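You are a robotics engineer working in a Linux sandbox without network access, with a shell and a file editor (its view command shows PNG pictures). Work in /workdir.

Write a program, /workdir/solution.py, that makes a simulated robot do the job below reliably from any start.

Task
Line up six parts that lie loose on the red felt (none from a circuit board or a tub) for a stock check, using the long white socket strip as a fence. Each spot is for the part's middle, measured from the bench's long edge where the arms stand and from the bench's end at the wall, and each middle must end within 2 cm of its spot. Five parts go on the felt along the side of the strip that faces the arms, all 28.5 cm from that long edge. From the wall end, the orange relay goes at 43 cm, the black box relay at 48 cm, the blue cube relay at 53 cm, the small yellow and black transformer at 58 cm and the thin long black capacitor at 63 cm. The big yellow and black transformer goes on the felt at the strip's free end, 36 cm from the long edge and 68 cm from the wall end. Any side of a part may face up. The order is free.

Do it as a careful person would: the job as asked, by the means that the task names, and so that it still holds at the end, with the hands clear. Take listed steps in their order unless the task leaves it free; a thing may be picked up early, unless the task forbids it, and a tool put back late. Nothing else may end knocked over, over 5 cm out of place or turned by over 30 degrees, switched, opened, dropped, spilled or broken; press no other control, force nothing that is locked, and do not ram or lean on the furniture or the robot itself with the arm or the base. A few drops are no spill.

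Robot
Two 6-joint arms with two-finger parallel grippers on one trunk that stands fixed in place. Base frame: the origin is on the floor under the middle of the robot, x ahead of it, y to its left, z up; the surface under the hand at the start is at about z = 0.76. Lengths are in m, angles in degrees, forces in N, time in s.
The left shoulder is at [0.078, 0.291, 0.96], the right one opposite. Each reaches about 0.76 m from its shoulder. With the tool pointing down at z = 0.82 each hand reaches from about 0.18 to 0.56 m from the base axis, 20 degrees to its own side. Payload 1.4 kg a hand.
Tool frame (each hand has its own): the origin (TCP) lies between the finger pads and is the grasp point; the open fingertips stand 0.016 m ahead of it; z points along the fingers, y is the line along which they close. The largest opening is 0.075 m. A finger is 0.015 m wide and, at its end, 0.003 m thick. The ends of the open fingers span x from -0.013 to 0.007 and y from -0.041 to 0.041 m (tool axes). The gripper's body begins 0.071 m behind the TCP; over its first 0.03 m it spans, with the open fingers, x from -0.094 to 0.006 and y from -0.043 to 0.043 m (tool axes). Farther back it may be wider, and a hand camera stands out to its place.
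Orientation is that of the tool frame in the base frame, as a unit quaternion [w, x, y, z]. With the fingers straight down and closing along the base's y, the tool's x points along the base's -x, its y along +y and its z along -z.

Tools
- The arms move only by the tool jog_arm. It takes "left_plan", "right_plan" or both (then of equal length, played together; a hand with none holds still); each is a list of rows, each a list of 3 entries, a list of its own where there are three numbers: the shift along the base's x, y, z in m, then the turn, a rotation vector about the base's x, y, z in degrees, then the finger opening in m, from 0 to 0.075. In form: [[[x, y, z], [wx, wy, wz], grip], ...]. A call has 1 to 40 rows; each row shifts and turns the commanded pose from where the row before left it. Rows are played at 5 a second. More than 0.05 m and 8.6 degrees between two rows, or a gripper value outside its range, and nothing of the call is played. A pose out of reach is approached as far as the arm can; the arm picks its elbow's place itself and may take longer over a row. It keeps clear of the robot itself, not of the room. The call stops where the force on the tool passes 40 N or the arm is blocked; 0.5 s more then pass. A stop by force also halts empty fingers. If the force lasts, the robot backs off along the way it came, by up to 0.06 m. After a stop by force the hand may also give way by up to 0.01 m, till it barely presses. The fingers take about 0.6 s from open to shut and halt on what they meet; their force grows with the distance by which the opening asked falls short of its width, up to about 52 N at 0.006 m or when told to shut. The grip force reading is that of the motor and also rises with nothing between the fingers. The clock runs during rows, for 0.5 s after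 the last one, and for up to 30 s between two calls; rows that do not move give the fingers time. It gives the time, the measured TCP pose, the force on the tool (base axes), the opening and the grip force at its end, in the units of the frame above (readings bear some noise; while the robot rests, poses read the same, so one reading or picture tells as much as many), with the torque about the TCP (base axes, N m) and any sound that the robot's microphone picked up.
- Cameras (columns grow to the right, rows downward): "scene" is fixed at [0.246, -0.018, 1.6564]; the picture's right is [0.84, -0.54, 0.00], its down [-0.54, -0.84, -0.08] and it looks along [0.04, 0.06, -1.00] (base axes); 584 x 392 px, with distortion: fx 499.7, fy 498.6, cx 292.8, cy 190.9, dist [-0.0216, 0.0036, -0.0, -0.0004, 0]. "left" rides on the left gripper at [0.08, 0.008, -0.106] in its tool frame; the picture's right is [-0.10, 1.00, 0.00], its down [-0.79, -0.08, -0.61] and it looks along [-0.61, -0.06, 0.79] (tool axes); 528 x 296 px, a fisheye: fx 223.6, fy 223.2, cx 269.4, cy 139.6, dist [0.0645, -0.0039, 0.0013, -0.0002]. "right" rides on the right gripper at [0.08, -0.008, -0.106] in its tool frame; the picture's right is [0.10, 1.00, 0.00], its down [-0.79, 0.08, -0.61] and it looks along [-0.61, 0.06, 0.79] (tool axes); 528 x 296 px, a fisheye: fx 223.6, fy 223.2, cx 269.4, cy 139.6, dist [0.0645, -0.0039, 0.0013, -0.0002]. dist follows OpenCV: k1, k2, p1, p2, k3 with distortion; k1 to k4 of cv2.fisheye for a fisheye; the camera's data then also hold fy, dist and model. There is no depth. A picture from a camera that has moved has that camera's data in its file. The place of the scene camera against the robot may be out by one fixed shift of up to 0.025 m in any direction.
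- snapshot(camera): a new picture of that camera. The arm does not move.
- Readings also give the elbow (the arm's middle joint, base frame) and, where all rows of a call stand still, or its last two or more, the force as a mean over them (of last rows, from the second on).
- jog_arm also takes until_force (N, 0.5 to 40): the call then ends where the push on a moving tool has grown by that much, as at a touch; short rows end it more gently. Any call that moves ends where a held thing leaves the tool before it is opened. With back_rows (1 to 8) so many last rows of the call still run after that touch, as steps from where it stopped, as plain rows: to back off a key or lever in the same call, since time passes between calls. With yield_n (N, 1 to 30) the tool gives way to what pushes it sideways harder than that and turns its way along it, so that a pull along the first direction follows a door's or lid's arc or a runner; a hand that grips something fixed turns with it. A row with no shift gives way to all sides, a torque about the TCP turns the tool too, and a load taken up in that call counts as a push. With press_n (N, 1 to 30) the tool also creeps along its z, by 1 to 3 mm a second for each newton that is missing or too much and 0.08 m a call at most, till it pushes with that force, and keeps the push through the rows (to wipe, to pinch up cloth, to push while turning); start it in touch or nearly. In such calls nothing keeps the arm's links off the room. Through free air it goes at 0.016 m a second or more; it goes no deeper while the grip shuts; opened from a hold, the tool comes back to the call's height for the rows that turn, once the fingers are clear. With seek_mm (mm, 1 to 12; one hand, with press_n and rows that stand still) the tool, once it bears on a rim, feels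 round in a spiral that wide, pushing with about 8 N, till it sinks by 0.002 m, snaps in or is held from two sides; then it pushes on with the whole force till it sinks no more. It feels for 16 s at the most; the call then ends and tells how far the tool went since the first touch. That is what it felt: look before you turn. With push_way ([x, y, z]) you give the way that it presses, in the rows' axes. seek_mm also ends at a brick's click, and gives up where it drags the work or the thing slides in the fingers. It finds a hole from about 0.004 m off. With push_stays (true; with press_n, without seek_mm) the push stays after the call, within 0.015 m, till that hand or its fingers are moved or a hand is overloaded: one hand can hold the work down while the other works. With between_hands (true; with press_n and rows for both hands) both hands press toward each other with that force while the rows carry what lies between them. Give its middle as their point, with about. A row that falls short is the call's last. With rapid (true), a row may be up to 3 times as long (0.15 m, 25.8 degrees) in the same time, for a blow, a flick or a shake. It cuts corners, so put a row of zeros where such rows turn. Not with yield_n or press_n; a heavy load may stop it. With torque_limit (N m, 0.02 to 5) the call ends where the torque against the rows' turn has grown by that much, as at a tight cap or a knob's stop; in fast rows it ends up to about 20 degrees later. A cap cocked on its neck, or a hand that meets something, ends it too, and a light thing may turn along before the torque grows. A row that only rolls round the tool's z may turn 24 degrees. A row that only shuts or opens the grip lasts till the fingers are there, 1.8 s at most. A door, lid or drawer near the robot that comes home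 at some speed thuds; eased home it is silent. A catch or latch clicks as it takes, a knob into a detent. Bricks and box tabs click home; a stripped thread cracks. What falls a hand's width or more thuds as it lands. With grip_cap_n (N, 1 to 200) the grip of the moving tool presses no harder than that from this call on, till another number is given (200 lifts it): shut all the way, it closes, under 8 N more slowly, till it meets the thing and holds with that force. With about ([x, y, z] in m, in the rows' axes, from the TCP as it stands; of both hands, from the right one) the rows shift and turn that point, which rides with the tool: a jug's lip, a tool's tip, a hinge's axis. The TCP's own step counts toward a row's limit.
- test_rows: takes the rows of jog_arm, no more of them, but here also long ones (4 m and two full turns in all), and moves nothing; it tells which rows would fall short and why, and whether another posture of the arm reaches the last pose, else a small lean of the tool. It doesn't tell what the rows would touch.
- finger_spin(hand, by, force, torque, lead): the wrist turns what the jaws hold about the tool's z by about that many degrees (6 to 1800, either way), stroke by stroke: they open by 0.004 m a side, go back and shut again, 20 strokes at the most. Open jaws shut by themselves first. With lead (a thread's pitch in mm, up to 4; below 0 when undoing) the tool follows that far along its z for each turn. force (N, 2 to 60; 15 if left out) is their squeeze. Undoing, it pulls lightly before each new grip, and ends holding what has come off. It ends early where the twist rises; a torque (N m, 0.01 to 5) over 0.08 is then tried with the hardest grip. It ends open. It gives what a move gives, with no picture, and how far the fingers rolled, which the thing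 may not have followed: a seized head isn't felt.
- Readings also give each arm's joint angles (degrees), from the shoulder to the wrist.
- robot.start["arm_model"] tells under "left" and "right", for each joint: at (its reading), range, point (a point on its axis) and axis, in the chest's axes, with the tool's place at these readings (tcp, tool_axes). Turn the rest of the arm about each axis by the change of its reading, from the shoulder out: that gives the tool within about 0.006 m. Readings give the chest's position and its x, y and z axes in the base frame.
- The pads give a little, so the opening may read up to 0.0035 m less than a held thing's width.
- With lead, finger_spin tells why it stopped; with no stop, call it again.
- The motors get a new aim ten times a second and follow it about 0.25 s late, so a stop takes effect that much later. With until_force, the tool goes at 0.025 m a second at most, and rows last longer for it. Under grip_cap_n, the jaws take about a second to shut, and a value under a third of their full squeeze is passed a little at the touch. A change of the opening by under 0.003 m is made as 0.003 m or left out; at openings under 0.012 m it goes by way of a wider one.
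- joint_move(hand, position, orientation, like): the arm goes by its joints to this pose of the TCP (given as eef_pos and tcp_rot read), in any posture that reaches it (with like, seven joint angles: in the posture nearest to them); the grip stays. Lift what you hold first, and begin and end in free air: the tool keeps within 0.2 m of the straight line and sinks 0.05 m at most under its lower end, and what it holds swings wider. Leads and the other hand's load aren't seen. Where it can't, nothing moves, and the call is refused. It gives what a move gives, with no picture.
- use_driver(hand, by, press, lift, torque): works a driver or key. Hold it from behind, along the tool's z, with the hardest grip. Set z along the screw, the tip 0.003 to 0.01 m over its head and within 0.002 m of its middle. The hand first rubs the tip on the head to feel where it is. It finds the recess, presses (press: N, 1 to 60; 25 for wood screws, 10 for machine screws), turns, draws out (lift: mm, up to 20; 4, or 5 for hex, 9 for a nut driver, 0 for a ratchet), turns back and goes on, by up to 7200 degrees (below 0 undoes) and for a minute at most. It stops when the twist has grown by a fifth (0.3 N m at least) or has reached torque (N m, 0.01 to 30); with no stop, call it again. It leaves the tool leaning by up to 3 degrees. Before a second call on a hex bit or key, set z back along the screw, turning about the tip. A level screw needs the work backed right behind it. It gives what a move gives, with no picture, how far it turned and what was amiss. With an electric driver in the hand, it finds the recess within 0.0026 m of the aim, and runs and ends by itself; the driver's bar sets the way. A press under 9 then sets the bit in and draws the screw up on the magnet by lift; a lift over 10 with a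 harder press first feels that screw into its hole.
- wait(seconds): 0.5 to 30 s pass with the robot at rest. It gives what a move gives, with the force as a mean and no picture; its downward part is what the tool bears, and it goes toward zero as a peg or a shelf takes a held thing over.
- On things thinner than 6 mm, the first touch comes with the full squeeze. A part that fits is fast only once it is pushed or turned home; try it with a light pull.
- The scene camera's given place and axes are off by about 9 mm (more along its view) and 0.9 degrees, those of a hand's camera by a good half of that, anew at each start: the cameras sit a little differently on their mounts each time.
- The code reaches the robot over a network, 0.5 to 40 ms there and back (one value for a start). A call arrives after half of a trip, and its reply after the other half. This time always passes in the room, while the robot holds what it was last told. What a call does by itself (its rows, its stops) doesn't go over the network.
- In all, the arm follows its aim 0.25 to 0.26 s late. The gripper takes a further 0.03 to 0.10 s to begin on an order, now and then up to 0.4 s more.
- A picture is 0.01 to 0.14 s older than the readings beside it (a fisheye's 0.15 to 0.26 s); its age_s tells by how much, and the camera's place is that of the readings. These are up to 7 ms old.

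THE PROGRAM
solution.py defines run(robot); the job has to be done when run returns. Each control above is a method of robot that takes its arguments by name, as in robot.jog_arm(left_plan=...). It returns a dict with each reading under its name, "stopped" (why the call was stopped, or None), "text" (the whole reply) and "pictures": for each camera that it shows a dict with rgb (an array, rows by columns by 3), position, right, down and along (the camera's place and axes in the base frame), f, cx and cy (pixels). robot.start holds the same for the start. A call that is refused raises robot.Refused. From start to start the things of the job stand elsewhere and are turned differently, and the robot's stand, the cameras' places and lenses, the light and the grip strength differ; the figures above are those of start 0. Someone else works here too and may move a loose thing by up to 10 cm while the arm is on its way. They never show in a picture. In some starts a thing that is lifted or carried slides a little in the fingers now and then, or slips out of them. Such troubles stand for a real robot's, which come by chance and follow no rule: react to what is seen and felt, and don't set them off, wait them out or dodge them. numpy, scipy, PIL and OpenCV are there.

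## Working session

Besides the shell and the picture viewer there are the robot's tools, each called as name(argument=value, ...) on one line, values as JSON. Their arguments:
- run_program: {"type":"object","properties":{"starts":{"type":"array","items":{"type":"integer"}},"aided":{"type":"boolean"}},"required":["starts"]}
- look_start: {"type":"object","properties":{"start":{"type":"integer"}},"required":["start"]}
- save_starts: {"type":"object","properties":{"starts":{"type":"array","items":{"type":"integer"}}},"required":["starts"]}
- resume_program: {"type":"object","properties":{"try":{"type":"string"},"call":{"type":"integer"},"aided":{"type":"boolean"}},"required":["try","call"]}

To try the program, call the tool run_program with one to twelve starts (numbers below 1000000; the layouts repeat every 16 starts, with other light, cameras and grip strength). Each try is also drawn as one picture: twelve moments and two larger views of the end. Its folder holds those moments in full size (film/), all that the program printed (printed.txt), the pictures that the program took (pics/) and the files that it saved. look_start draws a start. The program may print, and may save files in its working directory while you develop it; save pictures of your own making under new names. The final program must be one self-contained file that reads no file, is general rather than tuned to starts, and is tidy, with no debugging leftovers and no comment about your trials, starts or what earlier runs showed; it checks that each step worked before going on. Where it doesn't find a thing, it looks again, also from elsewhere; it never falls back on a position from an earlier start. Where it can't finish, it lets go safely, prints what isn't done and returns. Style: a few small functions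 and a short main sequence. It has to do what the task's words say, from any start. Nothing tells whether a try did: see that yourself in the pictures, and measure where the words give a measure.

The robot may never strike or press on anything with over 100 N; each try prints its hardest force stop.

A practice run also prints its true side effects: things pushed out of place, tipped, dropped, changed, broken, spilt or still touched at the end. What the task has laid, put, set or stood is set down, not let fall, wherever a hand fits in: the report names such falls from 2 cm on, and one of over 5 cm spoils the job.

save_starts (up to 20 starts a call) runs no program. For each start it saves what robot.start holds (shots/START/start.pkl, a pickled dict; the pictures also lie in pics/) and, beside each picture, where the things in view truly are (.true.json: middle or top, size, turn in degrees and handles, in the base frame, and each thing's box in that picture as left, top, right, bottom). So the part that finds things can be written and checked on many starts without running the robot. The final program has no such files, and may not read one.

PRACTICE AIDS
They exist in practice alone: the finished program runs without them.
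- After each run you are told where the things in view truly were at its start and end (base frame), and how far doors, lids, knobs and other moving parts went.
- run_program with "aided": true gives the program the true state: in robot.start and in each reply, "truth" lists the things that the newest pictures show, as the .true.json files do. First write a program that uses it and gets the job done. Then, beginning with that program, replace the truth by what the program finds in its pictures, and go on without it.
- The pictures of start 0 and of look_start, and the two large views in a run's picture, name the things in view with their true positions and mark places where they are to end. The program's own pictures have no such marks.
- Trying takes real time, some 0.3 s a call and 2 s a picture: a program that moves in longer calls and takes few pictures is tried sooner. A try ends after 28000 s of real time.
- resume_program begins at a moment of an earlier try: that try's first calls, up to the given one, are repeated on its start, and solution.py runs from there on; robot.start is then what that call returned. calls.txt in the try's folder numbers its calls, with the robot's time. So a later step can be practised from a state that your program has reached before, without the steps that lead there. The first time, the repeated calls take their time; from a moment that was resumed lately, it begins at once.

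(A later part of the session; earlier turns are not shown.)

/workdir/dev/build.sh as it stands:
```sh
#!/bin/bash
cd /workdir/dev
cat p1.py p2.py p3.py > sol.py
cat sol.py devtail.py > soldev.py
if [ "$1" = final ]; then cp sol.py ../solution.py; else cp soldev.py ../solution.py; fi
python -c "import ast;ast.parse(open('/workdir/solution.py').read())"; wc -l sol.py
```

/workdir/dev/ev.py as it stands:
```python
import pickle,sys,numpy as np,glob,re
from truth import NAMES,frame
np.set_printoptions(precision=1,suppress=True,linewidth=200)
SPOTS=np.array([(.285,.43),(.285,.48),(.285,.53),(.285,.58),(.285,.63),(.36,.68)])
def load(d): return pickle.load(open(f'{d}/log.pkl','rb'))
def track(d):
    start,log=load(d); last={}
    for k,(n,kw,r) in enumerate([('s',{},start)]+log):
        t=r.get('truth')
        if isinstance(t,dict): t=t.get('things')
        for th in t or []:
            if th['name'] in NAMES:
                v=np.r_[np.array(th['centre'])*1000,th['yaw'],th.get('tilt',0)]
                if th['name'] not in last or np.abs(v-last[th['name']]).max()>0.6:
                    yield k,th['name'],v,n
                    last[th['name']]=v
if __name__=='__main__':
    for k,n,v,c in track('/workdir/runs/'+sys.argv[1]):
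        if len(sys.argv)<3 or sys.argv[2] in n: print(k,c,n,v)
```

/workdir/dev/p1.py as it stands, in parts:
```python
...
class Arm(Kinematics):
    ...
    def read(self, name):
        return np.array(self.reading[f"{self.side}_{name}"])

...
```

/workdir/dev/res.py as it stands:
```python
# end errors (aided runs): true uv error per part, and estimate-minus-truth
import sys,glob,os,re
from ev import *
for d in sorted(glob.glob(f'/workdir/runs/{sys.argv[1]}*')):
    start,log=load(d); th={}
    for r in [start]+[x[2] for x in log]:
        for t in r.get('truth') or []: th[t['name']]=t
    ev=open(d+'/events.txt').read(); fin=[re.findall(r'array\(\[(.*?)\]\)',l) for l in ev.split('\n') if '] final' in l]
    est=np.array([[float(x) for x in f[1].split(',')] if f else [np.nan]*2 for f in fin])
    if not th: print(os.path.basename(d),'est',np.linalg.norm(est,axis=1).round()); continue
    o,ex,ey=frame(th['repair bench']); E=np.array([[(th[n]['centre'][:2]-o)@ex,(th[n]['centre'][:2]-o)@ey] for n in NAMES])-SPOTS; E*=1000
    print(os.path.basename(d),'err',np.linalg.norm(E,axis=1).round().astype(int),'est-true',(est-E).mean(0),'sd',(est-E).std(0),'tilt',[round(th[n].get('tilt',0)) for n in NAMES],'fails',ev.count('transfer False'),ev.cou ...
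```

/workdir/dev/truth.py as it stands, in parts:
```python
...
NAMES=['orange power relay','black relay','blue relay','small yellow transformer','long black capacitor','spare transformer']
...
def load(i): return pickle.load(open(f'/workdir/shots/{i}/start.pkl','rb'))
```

View /workdir/dev/t.png

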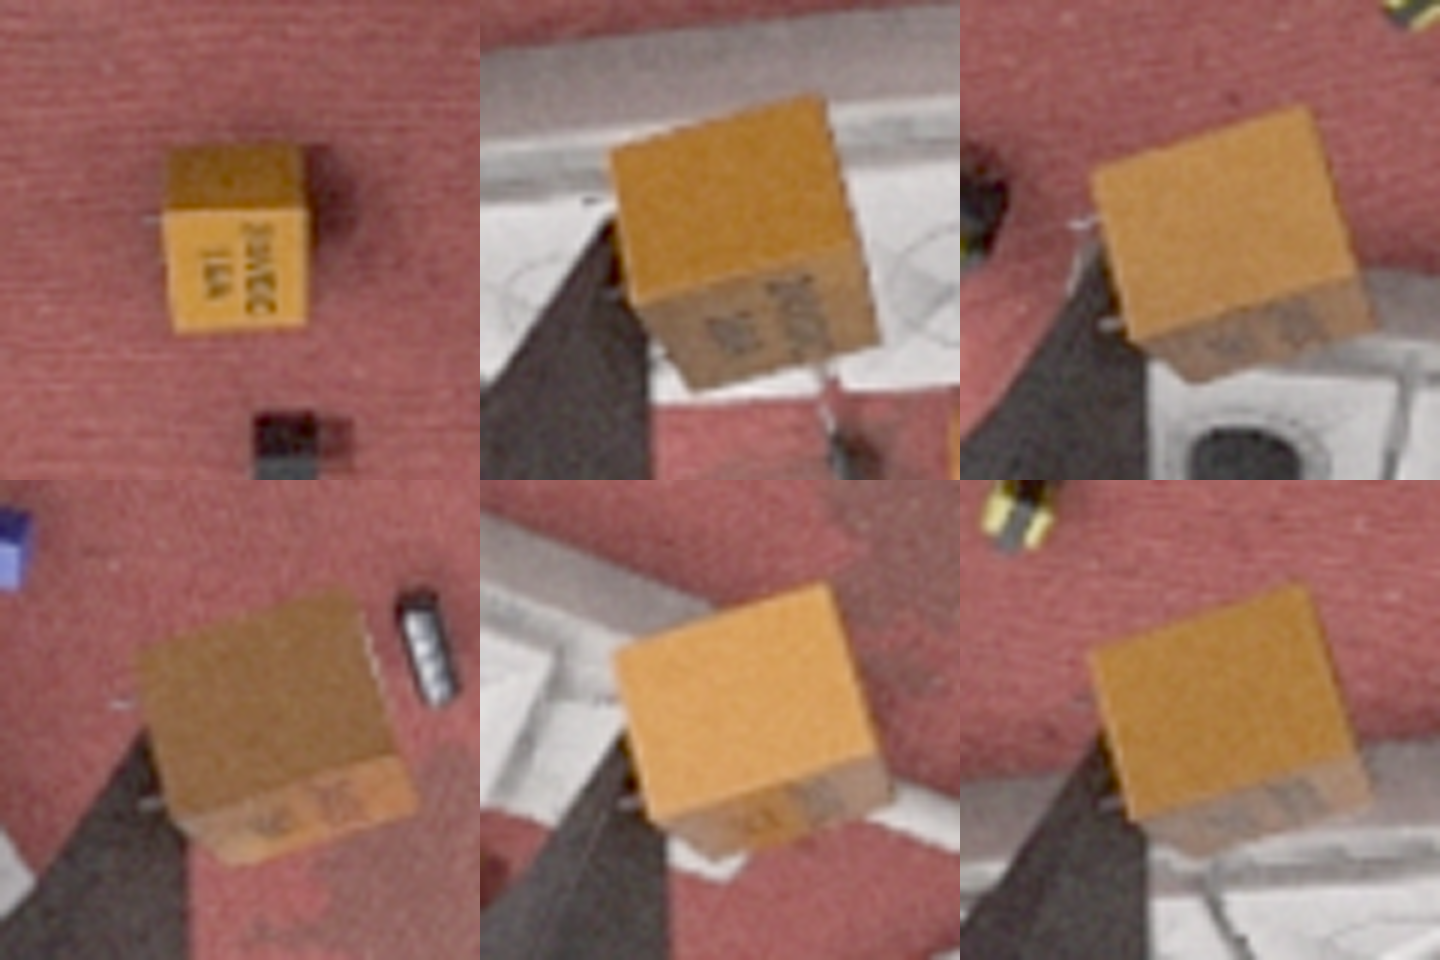

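```bash
cd /workdir/dev; ls ../runs; cat truth.py | head -40; cat > grips.py <<'E'
import pickle,sys,glob,numpy as np
from truth import NAMES
from scipy.spatial.transform import Rotation as R
rows=[]
for d in sorted(sum((glob.glob(f'/workdir/runs/{p}*') for p in sys.argv[1:]),[])):
    try: start,log=pickle.load(open(d+'/log.pkl','rb'))
    except Exception as e: continue
    if not start.get('truth'): continue
    state={}; hist=[]
    for n,kw,r in log:
        t=r.get('truth')
        if isinstance(t,dict): t=t.get('things')
        for th in t or []:
            if th['name'] in NAMES: state[th['name']]=(np.array(th['centre'])*1000,th['yaw'],th.get('tilt',0))
        hist.append(dict(state))
    held=None
    for k,(n,kw,r) in enumerate(log):
        if n!='jog_arm': continue
        side='left' if 'left_plan' in kw else 'right'
        g=kw[side+'_plan'][-1][2]
        if g==0 and held is None:
            p=np.array(r[side+'_eef_pos'])*1000
            name=min(hist[k],key=lambda nm:np.linalg.norm(hist[k][nm][0][:2]-p[:2]))
            y=R.from_quat(np.roll(r[side+'_tcp_rot'],-1)).as_matrix()[:,1]
            rel=(np.degrees(np.arctan2(y[1],y[0]))-hist[k-1][name][1])%360
            held=(name,rel,r[side+'_opening']*1000,k,hist[k-1][name][2])
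        elif g>0 and held:
            name=held[0]
            a,b,c=hist[k-1][name],hist[k][name],hist[min(k+1,len(hist)-1)][name]
            rows.append((name,int(round(held[1]/90)*90%180),held[1],held[2],np.linalg.norm(b[0]-a[0]),np.linalg.norm(c[0]-b[0]),c[2],d.split('/')[-1],held[3],held[4]))
            held=None
for nm in NAMES:
    for q in (0,90):
        r=[x for x in rows if x[0]==nm and x[1]==q]
        if r:
            w=np.array([x[3] for x in r]); print(nm,'closing along own',q,'n',len(r),'width',np.round(np.percentile(w,[0,25,50,75,100]),1),'drag open',np.round(np.percentile([x[4] for x in r],[50,90,100]),1),'lift',np.round(np.percentile([x[5] for x in r],[50,90,100]),1))
for x in rows:
    if x[4]>3.1 or x[5]>3: print(x[0],x[1],np.round(x[2:7],1),x[7:])
E
OMP_NUM_THREADS=1 python grips.py 00 01
```

```text
002_start7
003_start0
005_start12
005_start4
005_start5
005_start7
006_start0
007_start13
007_start15
007_start3
007_start7
007_start8
007_start9
008_start10
008_start13
008_start15
008_start2
008_start8
009_start33
009_start34
009_start36
009_start37
009_start38
009_start40
009_start46
009_start47
010_start1001
010_start1005
010_start1007
010_start1011
010_start42
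010_start43
010_start44
010_start52
import json,pickle,numpy as np
NAMES=['orange power relay','black relay','blue relay','small yellow transformer','long black capacitor','spare transformer']
def things(i):
    th={}
    for c in ['scene','left','right']:
        for t in json.load(open(f'/workdir/shots/{i}/pics/000_{c}.true.json'))['things']:
            th[t['name']]=t
    return th
def frame(b):
    a=np.radians(b['yaw']-90); ex=np.array([np.cos(a),np.sin(a)]); ey=np.array([np.sin(a),-np.cos(a)])
    o=np.array(b['centre'][:2])-0.38*ex-1.03*ey
    return o,ex,ey
def load(i): return pickle.load(open(f'/workdir/shots/{i}/start.pkl','rb'))
orange power relay closing along own 0 n 22 width [ 0.  28.5 28.5 28.6 28.9] drag open [ 1.  49.9 71.5] lift [0. 0. 0.]
orange power relay closing along own 90 n 8 width [19.6 26.8 27.8 28.  28.2] drag open [1.  5.9 8.1] lift [ 0.   8.4 28.1]
black relay closing along own 0 n 13 width [ 0.  14.3 14.5 14.5 18.5] drag open [ 2.  69.8 81.6] lift [0. 0. 0.]
black relay closing along own 90 n 18 width [ 0.   5.4 18.4 18.6 18.7] drag open [ 0.5  2.  59.9] lift [0. 0. 0.]
blue relay closing along own 0 n 19 width [ 0.  15.8 15.9 16.1 20.3] drag open [ 1.4 10.3 55.2] lift [0.  0.  2.2]
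blue relay closing along own 90 n 11 width [ 0.  14.4 14.5 14.5 14.6] drag open [ 1.  51.6 57.1] lift [0. 0. 1.]
small yellow transformer closing along own 0 n 18 width [ 0.6 15.4 15.4 15.5 18.4] drag open [ 1.  22.5 75.8] lift [0.  1.4 2.2]
small yellow transformer closing along own 90 n 7 width [12.3 12.5 12.5 12.5 13.6] drag open [  1.  101.4 134.1] lift [0. 0. 0.]
long black capacitor closing along own 0 n 29 width [ 0.  11.2 11.2 11.3 11.7] drag open [ 1.  40.7 52.8] lift [0. 0. 1.]
long black capacitor closing along own 90 n 2 width [ 0.   3.1  6.2  9.2 12.3] drag open [0. 0. 0.] lift [0. 0. 0.]
spare transformer closing along own 0 n 26 width [ 0.  35.6 35.7 35.9 36.1] drag open [ 1.  41.9 47.4] lift [0.  0.  5.8]
spare transformer closing along own 90 n 10 width [27.6 27.6 27.7 27.8 27.8] drag open [1.9 4.1 4.6] lift [0. 0. 0.]
spare transformer 0 [ 3.1 36.1  3.7  0.   0. ] ('007_start13', 70, 0)
orange power relay 0 [ 3.4 28.6  6.3  0.   0. ] ('007_start13', 92, 0)
orange power relay 0 [ 1.7 28.5  6.4  0.   0. ] ('007_start15', 162, 0)
blue relay 90 [269.7  14.5   3.2   1.    0. ] ('007_start3', 191, 0)
spare transformer 0 [357.2  35.9  11.    0.    0. ] ('007_start7', 68, 0)
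small yellow transformer 90 [91.8 12.5  4.   0.   0. ] ('007_start7', 167, 0)
small yellow transformer 0 [185.9  15.4   7.3   0.    0. ] ('007_start9', 92, 0)
spare transformer 0 [181.   35.7   4.    1.    0. ] ('007_start9', 191, 0)
spare transformer 90 [88.9 27.8  4.6  0.   0. ] ('009_start33', 87, 0)
long black capacitor 0 [ 2.7 11.2  5.   0.  90. ] ('009_start34', 131, 90)
spare transformer 0 [175.1  35.7   3.2   0.    0. ] ('009_start40', 87, 0)
blue relay 90 [87.8 14.3  6.9  0.   0. ] ('009_start40', 166, 0)
orange power relay 90 [281.7  27.5   8.1   0.    0. ] ('009_start40', 185, 0)
spare transformer 0 [ 2.1 36.   3.2  0.   0. ] ('009_start46', 202, 0)
orange power relay 0 [344.7  28.9   7.8   0.    0. ] ('009_start47', 149, 0)
orange power relay 0 [184.7  28.5  71.5   0.   90. ] ('010_start1001', 67, 0)
blue relay 90 [ 92.1  14.5  57.1   0.  180. ] ('010_start1001', 97, 0)
small yellow transformer 0 [180.4  15.4  75.8   0.   90. ] ('010_start1001', 130, 0)
black relay 0 [ 3.6 14.5 65.3  0.   0. ] ('010_start1001', 161, 0)
long black capacitor 0 [184.2  11.3  42.2   0.   90. ] ('010_start1001', 201, 90)
spare transformer 0 [180.3  35.9  46.2   5.8   0. ] ('010_start1001', 238, 0)
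spare transformer 90 [269.9  27.6   4.    0.    0. ] ('010_start1001', 288, 0)
spare transformer 0 [ 2.9 36.  45.3  0.   0. ] ('010_start1005', 70, 0)
orange power relay 0 [ 2.9 28.5 50.7  0.   0. ] ('010_start1005', 92, 0)
blue relay 0 [181.4  15.8  55.2   0.  180. ] ('010_start1005', 117, 0)
small yellow transformer 0 [176.5  15.5  58.    0.   90. ] ('010_start1005', 162, 0)
long black capacitor 0 [ 0.7 11.4 52.8  0.  90. ] ('010_start1005', 217, 90)
black relay 90 [93.  18.6 59.9  0.   0. ] ('010_start1005', 276, 0)
long black capacitor 0 [ 1.2 11.4  6.   0.  90. ] ('010_start1005', 335, 90)
spare transformer 0 [357.4  35.7  47.4   0.    0. ] ('010_start1007', 68, 0)
small yellow transformer 90 [110.4  12.3  79.6   0.    0. ] ('010_start1007', 111, 0)
long black capacitor 0 [179.7  11.   41.4   0.   90. ] ('010_start1007', 132, 90)
black relay 0 [ 3.8 14.5 81.6  0.  90. ] ('010_start1007', 187, 0)
orange power relay 0 [ 0.9 28.5 52.7  0.   0. ] ('010_start1007', 256, 0)
blue relay 0 [205.4  20.3  38.9   0.  180. ] ('010_start1007', 334, 0)
spare transformer 0 [178.4  35.6  38.4   0.    0. ] ('010_start1011', 71, 0)
orange power relay 0 [181.2  28.7  42.6   0.    0. ] ('010_start1011', 93, 0)
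small yellow transformer 90 [265.1  12.5 134.1   0.   90. ] ('010_start1011', 127, 0)
black relay 0 [356.1  14.5  70.9   0.   90. ] ('010_start1011', 189, 0)
long black capacitor 0 [181.1  11.2  40.5   0.   90. ] ('010_start1011', 222, 90)
blue relay 90 [270.   14.5  51.6   0.   90. ] ('010_start1011', 252, 0)
blue relay 0 [349.3  15.8   3.2   0.   90. ] ('010_start1011', 283, 90)
black relay 0 [358.7  18.5   6.    0.   90. ] ('010_start1011', 326, 90)
orange power relay 0 [ 1.9 28.7  3.2  0.   0. ] ('010_start42', 107, 0)
orange power relay 90 [91.4 27.7  5.  28.1 14. ] ('010_start44', 67, 0)
blue relay 0 [183.1  16.2   3.2   0.    0. ] ('010_start52', 86, 0)
spare transformer 90 [88.9 27.6  3.2  0.   0. ] ('010_start52', 202, 0)
```

```bash
cd /workdir/runs; for d in 007_* 008_* 009_* 010_start4? 010_start52; do python - $d <<'E'
import sys,re
L=open(sys.argv[1]+'/events.txt').read().split('\n'); cur=None; out=[]
for l in L:
    m=re.search(r'\] +transfer +<(\w+) .* w (\d+)>',l)
    if m: cur=m.groups()
    m=re.search(r'set_fingers \w+ 0.0 -> ([\d.]+)',l)
    if m and cur and cur[0] in('orange','big'): out.append(f'{cur[0]} {cur[1]}->{m.group(1)}')
print(sys.argv[1],out)
E
done
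cd /workdir; cat > solution.py <<'E'
import numpy as np
def run(robot):
    def show(tag,r):
        t=r['truth']; t=t['things'] if isinstance(t,dict) else t
        o=[x for x in t if x['name']=='orange power relay']
        print(tag,np.round(np.array(r['left_eef_pos'])*1000),r['left_wrist_force'],[(x['centre'],x['yaw'],x['tilt']) for x in o])
    g=0.0397
    def go(tag,shift,turn,n,**k):
        r=robot.jog_arm(left_plan=[[list(np.array(shift)/n),list(np.array(turn)/n),g]]*n+[[[0,0,0],[0,0,0],g]],**k); show(tag,r)
    show('start',robot.start)
    go('down',(0,0,-0.036),(0,0,0),8)
    go('pitch',(0,0,0),(0,15,0),5,about=[0.005,0,-0.012])
    go('pitch back',(0,0,0),(0,-15,0),5,about=[0.005,0,-0.012])
    go('up',(0,0,0.036),(0,0,0),8)
E
```

```text
007_start13 ['big 35->36.1', 'orange 29->28.6']
007_start15 ['big 35->35.7', 'orange 29->28.5']
007_start3 ['big 35->35.7', 'orange 29->28.6']
007_start7 ['big 35->35.9', 'orange 29->28.5']
007_start8 []
007_start9 ['orange 29->28.5', 'big 35->35.7', 'big 35->35.7']
008_start10 []
008_start13 []
008_start15 []
008_start2 []
008_start8 []
009_start33 ['orange 29->28.6', 'big 27->27.8', 'big 27->27.8']
009_start34 ['orange 29->28.7', 'big 35->35.7']
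009_start36 ['orange 29->28.6', 'big 27->27.7', 'big 27->27.7', 'big 27->27.7', 'big 27->27.7']
009_start37 ['big 35->35.8', 'orange 25->28.0']
009_start38 ['orange 25->28.0', 'big 35->36.1']
009_start40 ['big 35->35.7', 'orange 32->27.5']
009_start46 ['big 35->36.0', 'orange 29->28.5', 'big 35->36.0']
009_start47 ['big 35->35.5', 'orange 34->28.9']
010_start42 ['big 35->35.6', 'orange 29->28.7']
010_start43 ['big 35->35.5', 'orange 25->27.8']
010_start44 ['orange 25->27.7', 'big 35->35.9', 'orange 25->28.2']
010_start52 ['orange 29->28.5', 'big 27->27.6', 'big 27->27.6']
```

resume_program(try="010_start44", call=75, aided=true)

```text
start 44: the program ran to its end; ended at 178 s after 4 calls; force stops 0; side effects: stock relay is still touched; picture: runs/011_start44/film.png
truly, at the start (base frame, m): orange power relay middle [0.321, 0.098, 0.77], turned 2.0 degrees; repair bench middle [0.57, -0.44, 0.745], turned 90.0 degrees; blue relay middle [0.247, 0.028, 0.767], turned -25.0 degrees; small yellow transformer middle [0.401, 0.02, 0.767], turned 140.0 degrees; black relay middle [0.39, 0.11, 0.767], turned 90.0 degrees; long black capacitor middle [0.35, -0.03, 0.766], turned -180.0 degrees; spare transformer middle [0.49, -0.106, 0.775], turned -51.0 degrees; yellow box capacitor middle [0.348, -0.23, 0.77], turned 90.0 degrees; blue box capacitor middle [0.387, -0.218, 0.77], turned 90.0 degrees; brown can capacitor middle [0.33, -0.262, 0.77], turned 90.0 degrees; yellow taped choke middle [0.354, -0.26, 0.77], turned 90.0 degrees; green power supply board middle [0.37, -0.27, 0.769], turned 90.0 degrees; soldering iron plug middle [0.558, -0.01, 0.804], turned 90.0 degrees; solder wire reel middle [0.548, -0.287, 0.774], turned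 70.0 degrees; cross screwdriver middle [0.23, -0.45, 0.775], turned 90.0 degrees
truly, at the end (base frame, m): orange power relay middle [0.475, 0.158, 0.796], turned -8.0 degrees; repair bench middle [0.57, -0.44, 0.745], turned 90.0 degrees; blue relay middle [0.247, 0.028, 0.767], turned -25.0 degrees; small yellow transformer middle [0.401, 0.02, 0.767], turned 140.0 degrees; black relay middle [0.39, 0.11, 0.767], turned 90.0 degrees; long black capacitor middle [0.35, -0.03, 0.766], turned -180.0 degrees; spare transformer middle [0.49, -0.106, 0.775], turned -51.0 degrees; soldering iron plug middle [0.558, -0.01, 0.804], turned 90.0 degrees; brown can capacitor middle [0.33, -0.262, 0.77], turned 90.0 degrees; yellow taped choke middle [0.354, -0.26, 0.77], turned 90.0 degrees; yellow box capacitor middle [0.348, -0.23, 0.77], turned 90.0 degrees; green power supply board middle [0.37, -0.27, 0.769], turned 90.0 degrees; blue box capacitor middle [0.387, -0.218, 0.77], turned 90.0 degrees; black test probe middle [0.715, 0.105, 0.765], turned 0.0 degrees; orange multimeter middle [0.735, 0.18, 0.781], turned 90.0 degrees; cross screwdriver middle [0.23, -0.45, 0.775], turned 90.0 degrees
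start [470. 163. 810.] [0.3, -0.7, -2.8] [([0.474, 0.155, 0.798], -4.0, 14)]
down [476. 161. 788.] [-0.1, -0.6, 1.3] [([0.481, 0.153, 0.777], -4.0, 15)]
pitch [478. 160. 787.] [-5.6, 0.6, 0.1] [([0.482, 0.153, 0.775], -4.0, 16)]
pitch back [474. 163. 778.] [2.3, -0.8, -1.0] [([0.479, 0.159, 0.77], -3.0, 0)]
up [470. 164. 809.] [0.1, 1.1, -2.0] [([0.475, 0.158, 0.796], -8.0, 20)]
```

```bash
cd /workdir; cat > solution.py <<'E'
import numpy as np
def run(robot):
    def show(tag,r):
        t=r['truth']; t=t['things'] if isinstance(t,dict) else t
        o=[x for x in t if x['name']=='orange power relay']
        print(tag,np.round(np.array(r['left_eef_pos'])*1000),r['left_wrist_force'],r['left_opening'],[(x['centre'],x['yaw'],x['tilt']) for x in o])
        return o[0]['centre'][2] if o else 0
    def go(tag,shift,turn,n,g=0.0397,**k):
        r=robot.jog_arm(left_plan=[[list(np.array(shift)/n),list(np.array(turn)/n),g]]*n+[[[0,0,0],[0,0,0],g]],**k); return show(tag,r)
    def down():
        go('down',(0,0,-0.036),(0,0,0),8)
        z=robot.wait(seconds=0.5)['left_eef_pos'][2]
        go('down',(0,0,0.775-z-0.003),(0,0,0),4)
    down()
    go('roll',(0,0,0),(12,0,0),4,about=[0.005,-0.02,-0.012])
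    go('roll',(0,0,0),(-24,0,0),6,about=[0.005,-0.02,-0.012])
    go('roll back',(0,0,0),(12,0,0),4,about=[0.005,-0.02,-0.012])
    if go('up',(0,0,0.036),(0,0,0),8)<0.775: return
    down()
    go('shut',(0,0,0),(0,0,0),3,g=0,grip_cap_n=5)
    go('open',(0,0,0),(0,0,0),3,g=0.06,grip_cap_n=200)
    if go('up',(0,0,0.036),(0,0,0),8,g=0.06)<0.775: return
E
```

```text
(no output)
```

resume_program(try="010_start44", call=75, aided=true)

```text
start 44: the program ran to its end; ended at 182 s after 7 calls; force stops 0; side effects: none; picture: runs/012_start44/film.png
truly, at the start (base frame, m): orange power relay middle [0.321, 0.098, 0.77], turned 2.0 degrees; repair bench middle [0.57, -0.44, 0.745], turned 90.0 degrees; blue relay middle [0.247, 0.028, 0.767], turned -25.0 degrees; small yellow transformer middle [0.401, 0.02, 0.767], turned 140.0 degrees; black relay middle [0.39, 0.11, 0.767], turned 90.0 degrees; long black capacitor middle [0.35, -0.03, 0.766], turned -180.0 degrees; spare transformer middle [0.49, -0.106, 0.775], turned -51.0 degrees; yellow box capacitor middle [0.348, -0.23, 0.77], turned 90.0 degrees; blue box capacitor middle [0.387, -0.218, 0.77], turned 90.0 degrees; brown can capacitor middle [0.33, -0.262, 0.77], turned 90.0 degrees; yellow taped choke middle [0.354, -0.26, 0.77], turned 90.0 degrees; green power supply board middle [0.37, -0.27, 0.769], turned 90.0 degrees; soldering iron plug middle [0.558, -0.01, 0.804], turned 90.0 degrees; solder wire reel middle [0.548, -0.287, 0.774], turned 70.0 degrees; cross screwdriver middle [0.23, -0.45, 0.775], turned 90.0 degrees
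truly, at the end (base frame, m): orange power relay middle [0.483, 0.156, 0.77], turned -6.0 degrees; repair bench middle [0.57, -0.44, 0.745], turned 90.0 degrees; blue relay middle [0.247, 0.028, 0.767], turned -25.0 degrees; small yellow transformer middle [0.401, 0.02, 0.767], turned 140.0 degrees; black relay middle [0.39, 0.11, 0.767], turned 90.0 degrees; long black capacitor middle [0.35, -0.03, 0.766], turned -180.0 degrees; spare transformer middle [0.49, -0.106, 0.775], turned -51.0 degrees; bench mains switch middle [0.55, 0.251, 0.797], turned to -12.0 degrees (shut -12.0, open 12.0); soldering iron plug middle [0.558, -0.01, 0.804], turned 90.0 degrees; brown can capacitor middle [0.33, -0.262, 0.77], turned 90.0 degrees; yellow taped choke middle [0.354, -0.26, 0.77], turned 90.0 degrees; yellow box capacitor middle [0.348, -0.23, 0.77], turned 90.0 degrees; green power supply board middle [0.37, -0.27, 0.769], turned 90.0 degrees; blue box capacitor middle [0.387, -0.218, 0.77], turned 90.0 degrees; orange multimeter middle [0.735, 0.18, 0.781], turned 90.0 degrees; cross screwdriver middle [0.23, -0.45, 0.775], turned 90.0 degrees
truly, parts that move: bench mains switch turns from -12 (shut) to 12 (open) degrees: -12 at the start, -12 to -12 on the way, -12 at the end
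down [476. 161. 788.] [-0.1, -0.6, 1.3] 0.0396 [([0.481, 0.153, 0.777], -4.0, 15)]
down [479. 159. 777.] [0.9, 0.0, 4.2] 0.0398 [([0.483, 0.154, 0.771], 2.0, 3)]
roll [479. 154. 780.] [-4.0, 2.5, 2.8] 0.0396 [([0.484, 0.152, 0.772], 1.0, 11)]
roll [480. 161. 780.] [0.4, -0.4, 9.9] 0.0396 [([0.484, 0.154, 0.77], -2.0, 0)]
roll back [480. 157. 777.] [-4.6, 1.3, 4.1] 0.0396 [([0.484, 0.154, 0.77], -2.0, 0)]
up [470. 160. 793.] [-0.3, 0.9, -3.6] 0.0396 [([0.483, 0.156, 0.77], -6.0, 0)]
```

```bash
cd /workdir/dev; cat cache.py; cat x4.py; cat droptail.py; cat rb.py; python ev.py 010_start1005 "black relay" | tail -8;  python ev.py 010_start1007 "black relay" | tail -8; python res.py 010
```

```text
# rebuild world quickly and cache views' poses
import sys,os
from rb import *
def fast(d,every=6):
    f=f'/workdir/runs/{d}/poses.pkl'
    start,log=pickle.load(open(f'/workdir/runs/{d}/log.pkl','rb'))
    rob=Fake(unpack(start)); w=World([Arm(rob,'left'),Arm(rob,'right')],wanted_parts()); w.start=start; w.log=log
    import re
    ev=open(f'/workdir/runs/{d}/events.txt').read()
    for arm in w.arms:
        e=np.array(re.search(r'errors %s \[(.*?)\]'%arm.side,ev,re.S)[1].split(),float); arm.errors=e/np.r_[[1]*6,[1000]*3,[1]*3,[1000]*3,1,1]
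    w.bench=Bench(*np.array(re.search(r'\] bench \[(.*?)\]',ev)[1].split(),float))
    return w
def view_at(w,k):
    while w.log[k-1][0]!='snapshot': k+=1
    arm=w.arms[w.log[k-1][1]['camera']=='right']; arm.reading=w.log[k-2][2]; pic=unpack(w.log[k-1][2])['pictures'][arm.side]
    v=View(arm,pic); v.pose=w.camera_poses([v],arm.errors)[0]; v.rgb=pic['rgb']; v.k=k
    return v
def snaps(w,a=0,b=10**9): return [k+1 for k,x in enumerate(w.log) if x[0]=='snapshot' and a<=k+1<=b]
def crop(v,c,r=0.03,n=120):
    px=v.pixels(v.local(np.array(c))); h=max(8,int(r/np.linalg.norm(v.local(np.array(c)))*223))
    if not (0<px[0]<528 and 0<px[1]<296): return None
    M=np.array([[2*h/n,0,px[0]-h],[0,2*h/n,px[1]-h]])
    f=lambda im:cv2.warpAffine(im,M,(n,n),flags=cv2.WARP_INVERSE_MAP|cv2.INTER_LINEAR)
    L=np.dstack([v.layers['blue'],v.layers['dark'],v.layers['felt']*0.5])*255
    return np.vstack([np.clip(f(v.rgb[...,::-1])*1.4,0,255),f(L)]).astype('u1')
from cache import *
rows=[]
for d,a,b in (('010_start1005',286,330),('010_start1007',192,230),('010_start1007',365,420)):
    w=fast(d); I=[]
    for k in snaps(w,a,b):
        v=view_at(w,k); c=np.array(truth(w,k)['black relay']['centre']); im=crop(v,c)
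        if im is None or np.linalg.norm(v.local(c))>0.42: continue
        S=[s for s in find_parts(v,w.parts)[w.parts[1]] if np.linalg.norm(s.centre-c)<0.02]
        cv2.putText(im,f"{k} "+(f"{S[0].match:.2f}" if S else '-'),(2,12),0,.45,(0,255,255),1); I.append(im)
    rows.append(np.hstack((I+[I[0]*0]*12)[:12]))
cv2.imwrite('t.png',np.vstack(rows))


import os as _os, re as _re
_N = int(_re.findall(r"start(\d+)", _os.getcwd())[-1]) if "start" in _os.getcwd() else 0
_rng = np.random.default_rng(_N)
_move, _transfer = Arm.move, transfer
_D = dict(armed=None, done=set())


def transfer(world, plan):
    _D["armed"] = plan if plan.part not in _D["done"] and _N >= 1000 else None
    return _transfer(world, plan)


def _dropmove(arm, goal, **k):
    plan = _D["armed"]
    if plan and arm.opening == 0 and np.allclose(goal, raised(plan.place, CARRY_HEIGHT)):
        _D["armed"] = None
        _D["done"].add(plan.part)
        mid = waypoints(arm.pose(), goal, 0.01)
        mid = mid[int(len(mid) * _rng.uniform(0.1, 0.65))]
        h, l, _ = tool_angles(mid)
        _move(arm, rigid(tool_turn(h, l + _rng.uniform(-25, 25), _rng.choice([-1, 1]) * _rng.uniform(20, 40)), mid[:3, 3]))
        arm.set_fingers(0.06)
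        _ev("DROP", plan.part.name)
        _move(arm, mid)
        arm.set_fingers(0)
    return _move(arm, goal, **k)


Arm.move = _dropmove
import pickle,cv2,numpy as np
import sol
from sol import *
from truth import NAMES,frame
np.set_printoptions(precision=3,suppress=True,linewidth=200)
def unpack(r):
    r=dict(r)
    if r.get('pictures'): r['pictures']={c:dict(p,rgb=cv2.imdecode(np.frombuffer(p['rgb'],'u1'),1)) for c,p in r['pictures'].items()}
    return r
class Fake:
    def __init__(s,start): s.start=start
def bench_calls(d):
    import re
    return [int(re.match(r'\[ *(\d+)',l)[1]) for l in open(f'/workdir/runs/{d}/events.txt') if 'find_bench' in l]
def rebuild(d,upto=10**9,verbose=False):
    benches=bench_calls(d)
    start,log=pickle.load(open(f'/workdir/runs/{d}/log.pkl','rb'))
    rob=Fake(unpack(start)); w=World([Arm(rob,'left'),Arm(rob,'right')],wanted_parts()); last=start; w.raw=[]
    for k,(n,kw,r) in enumerate(log[:upto]):
        if n=='snapshot':
            arm=w.arms[kw['camera']=='right']; arm.reading=last; pic=unpack(r)['pictures'][arm.side]
            w.add(View(arm,pic)); w.raw.append(pic['rgb'])
            if k+1 in benches: w.find_bench()
            if verbose: print(k+1,len(w.views)-1,arm.side,[p.name[:5] for p in w.parts if p.seen_in(w.views[-1])])
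        else: last=r
    for arm in w.arms: arm.reading=last
    w.start=start; w.log=log
    return w
def truth(w,upto=0):
    th={}
    for r in [w.start]+[x[2] for x in w.log[:upto]]:
        for t in r.get('truth') or []: th[t['name']]=t
    return th
def show_room(w,name='t.png',extra=()):
    im=np.clip(128+w.room*4000,0,255).astype('u1'); im=cv2.cvtColor(im,cv2.COLOR_GRAY2BGR); im[w.room<0]=(0,0,120)
    for p in [p.stay.centre for p in w.parts if p.stay]+list(extra):
        i,j=(np.array(p[:2])-FLOOR_PLAN[0,0])/CELL; cv2.circle(im,(int(j),int(i)),2,(0,200,0),-1)
    cv2.imwrite(name,cv2.resize(im[::-1,::-1],None,fx=2,fy=2,interpolation=0))
0 s black relay [389. -92. 767.  45.   0.]
121 jog_arm black relay [392. -92. 767.  41.   0.]
181 jog_arm black relay [ 340. -167.  767.   42.    0.]
277 jog_arm black relay [ 341. -167.  767.   45.    1.]
278 jog_arm black relay [ 343. -167.  805.   46.    1.]
279 jog_arm black relay [ 405. -152.  807.    8.   30.]
280 jog_arm black relay [ 438. -182.  767.   26.    0.]
0 s black relay [340. 160. 767.  90.   0.]
188 jog_arm black relay [340. 163. 767.  94.   0.]
189 jog_arm black relay [345. 161. 808.  95.   1.]
190 jog_arm black relay [371. 153. 809.  73.  30.]
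191 jog_arm black relay [436. 127. 767. -87.  90.]
010_start1001 err [  8   7   5 156   3   5] est-true [26.   9.5] sd [54.7 26.3] tilt [90, 0, 180, 90, 90, 0] fails 6 0 0
010_start1005 err [ 3 32  6  7  3  4] est-true [nan nan] sd [nan nan] tilt [0, 0, 180, 90, 90, 0] fails 7 0 0
010_start1007 err [ 6 35  5  9  5 13] est-true [-1.  -3.5] sd [0.9 1.2] tilt [0, 90, 180, 0, 90, 0] fails 6 6 0
010_start1011 err [2 3 4 1 3 2] est-true [0.9 2.4] sd [1.6 1.7] tilt [0, 90, 90, 90, 90, 0] fails 6 0 0
010_start42 err [8 2 8 3 6 7] est-true [0.8 0.2] sd [1.1 1.6] tilt [0, 0, 0, 0, 90, 0] fails 0 0 0
010_start43 err [2 1 2 4 3 3] est-true [ 1.4 -0.4] sd [0.2 1.3] tilt [0, 0, 0, 0, 90, 0] fails 0 0 0
010_start44 err [3 4 4 6 6 1] est-true [1.2 4.3] sd [0.6 2.2] tilt [0, 0, 90, 0, 90, 0] fails 0 0 0
010_start52 err [8 6 6 3 5 6] est-true [3.  4.5] sd [0.8 1.1] tilt [0, 0, 0, 0, 90, 0] fails 1 0 0
```

```bash
cd /workdir/dev; ./build.sh; OMP_NUM_THREADS=1 python x4.py
```

```text
908 sol.py
```

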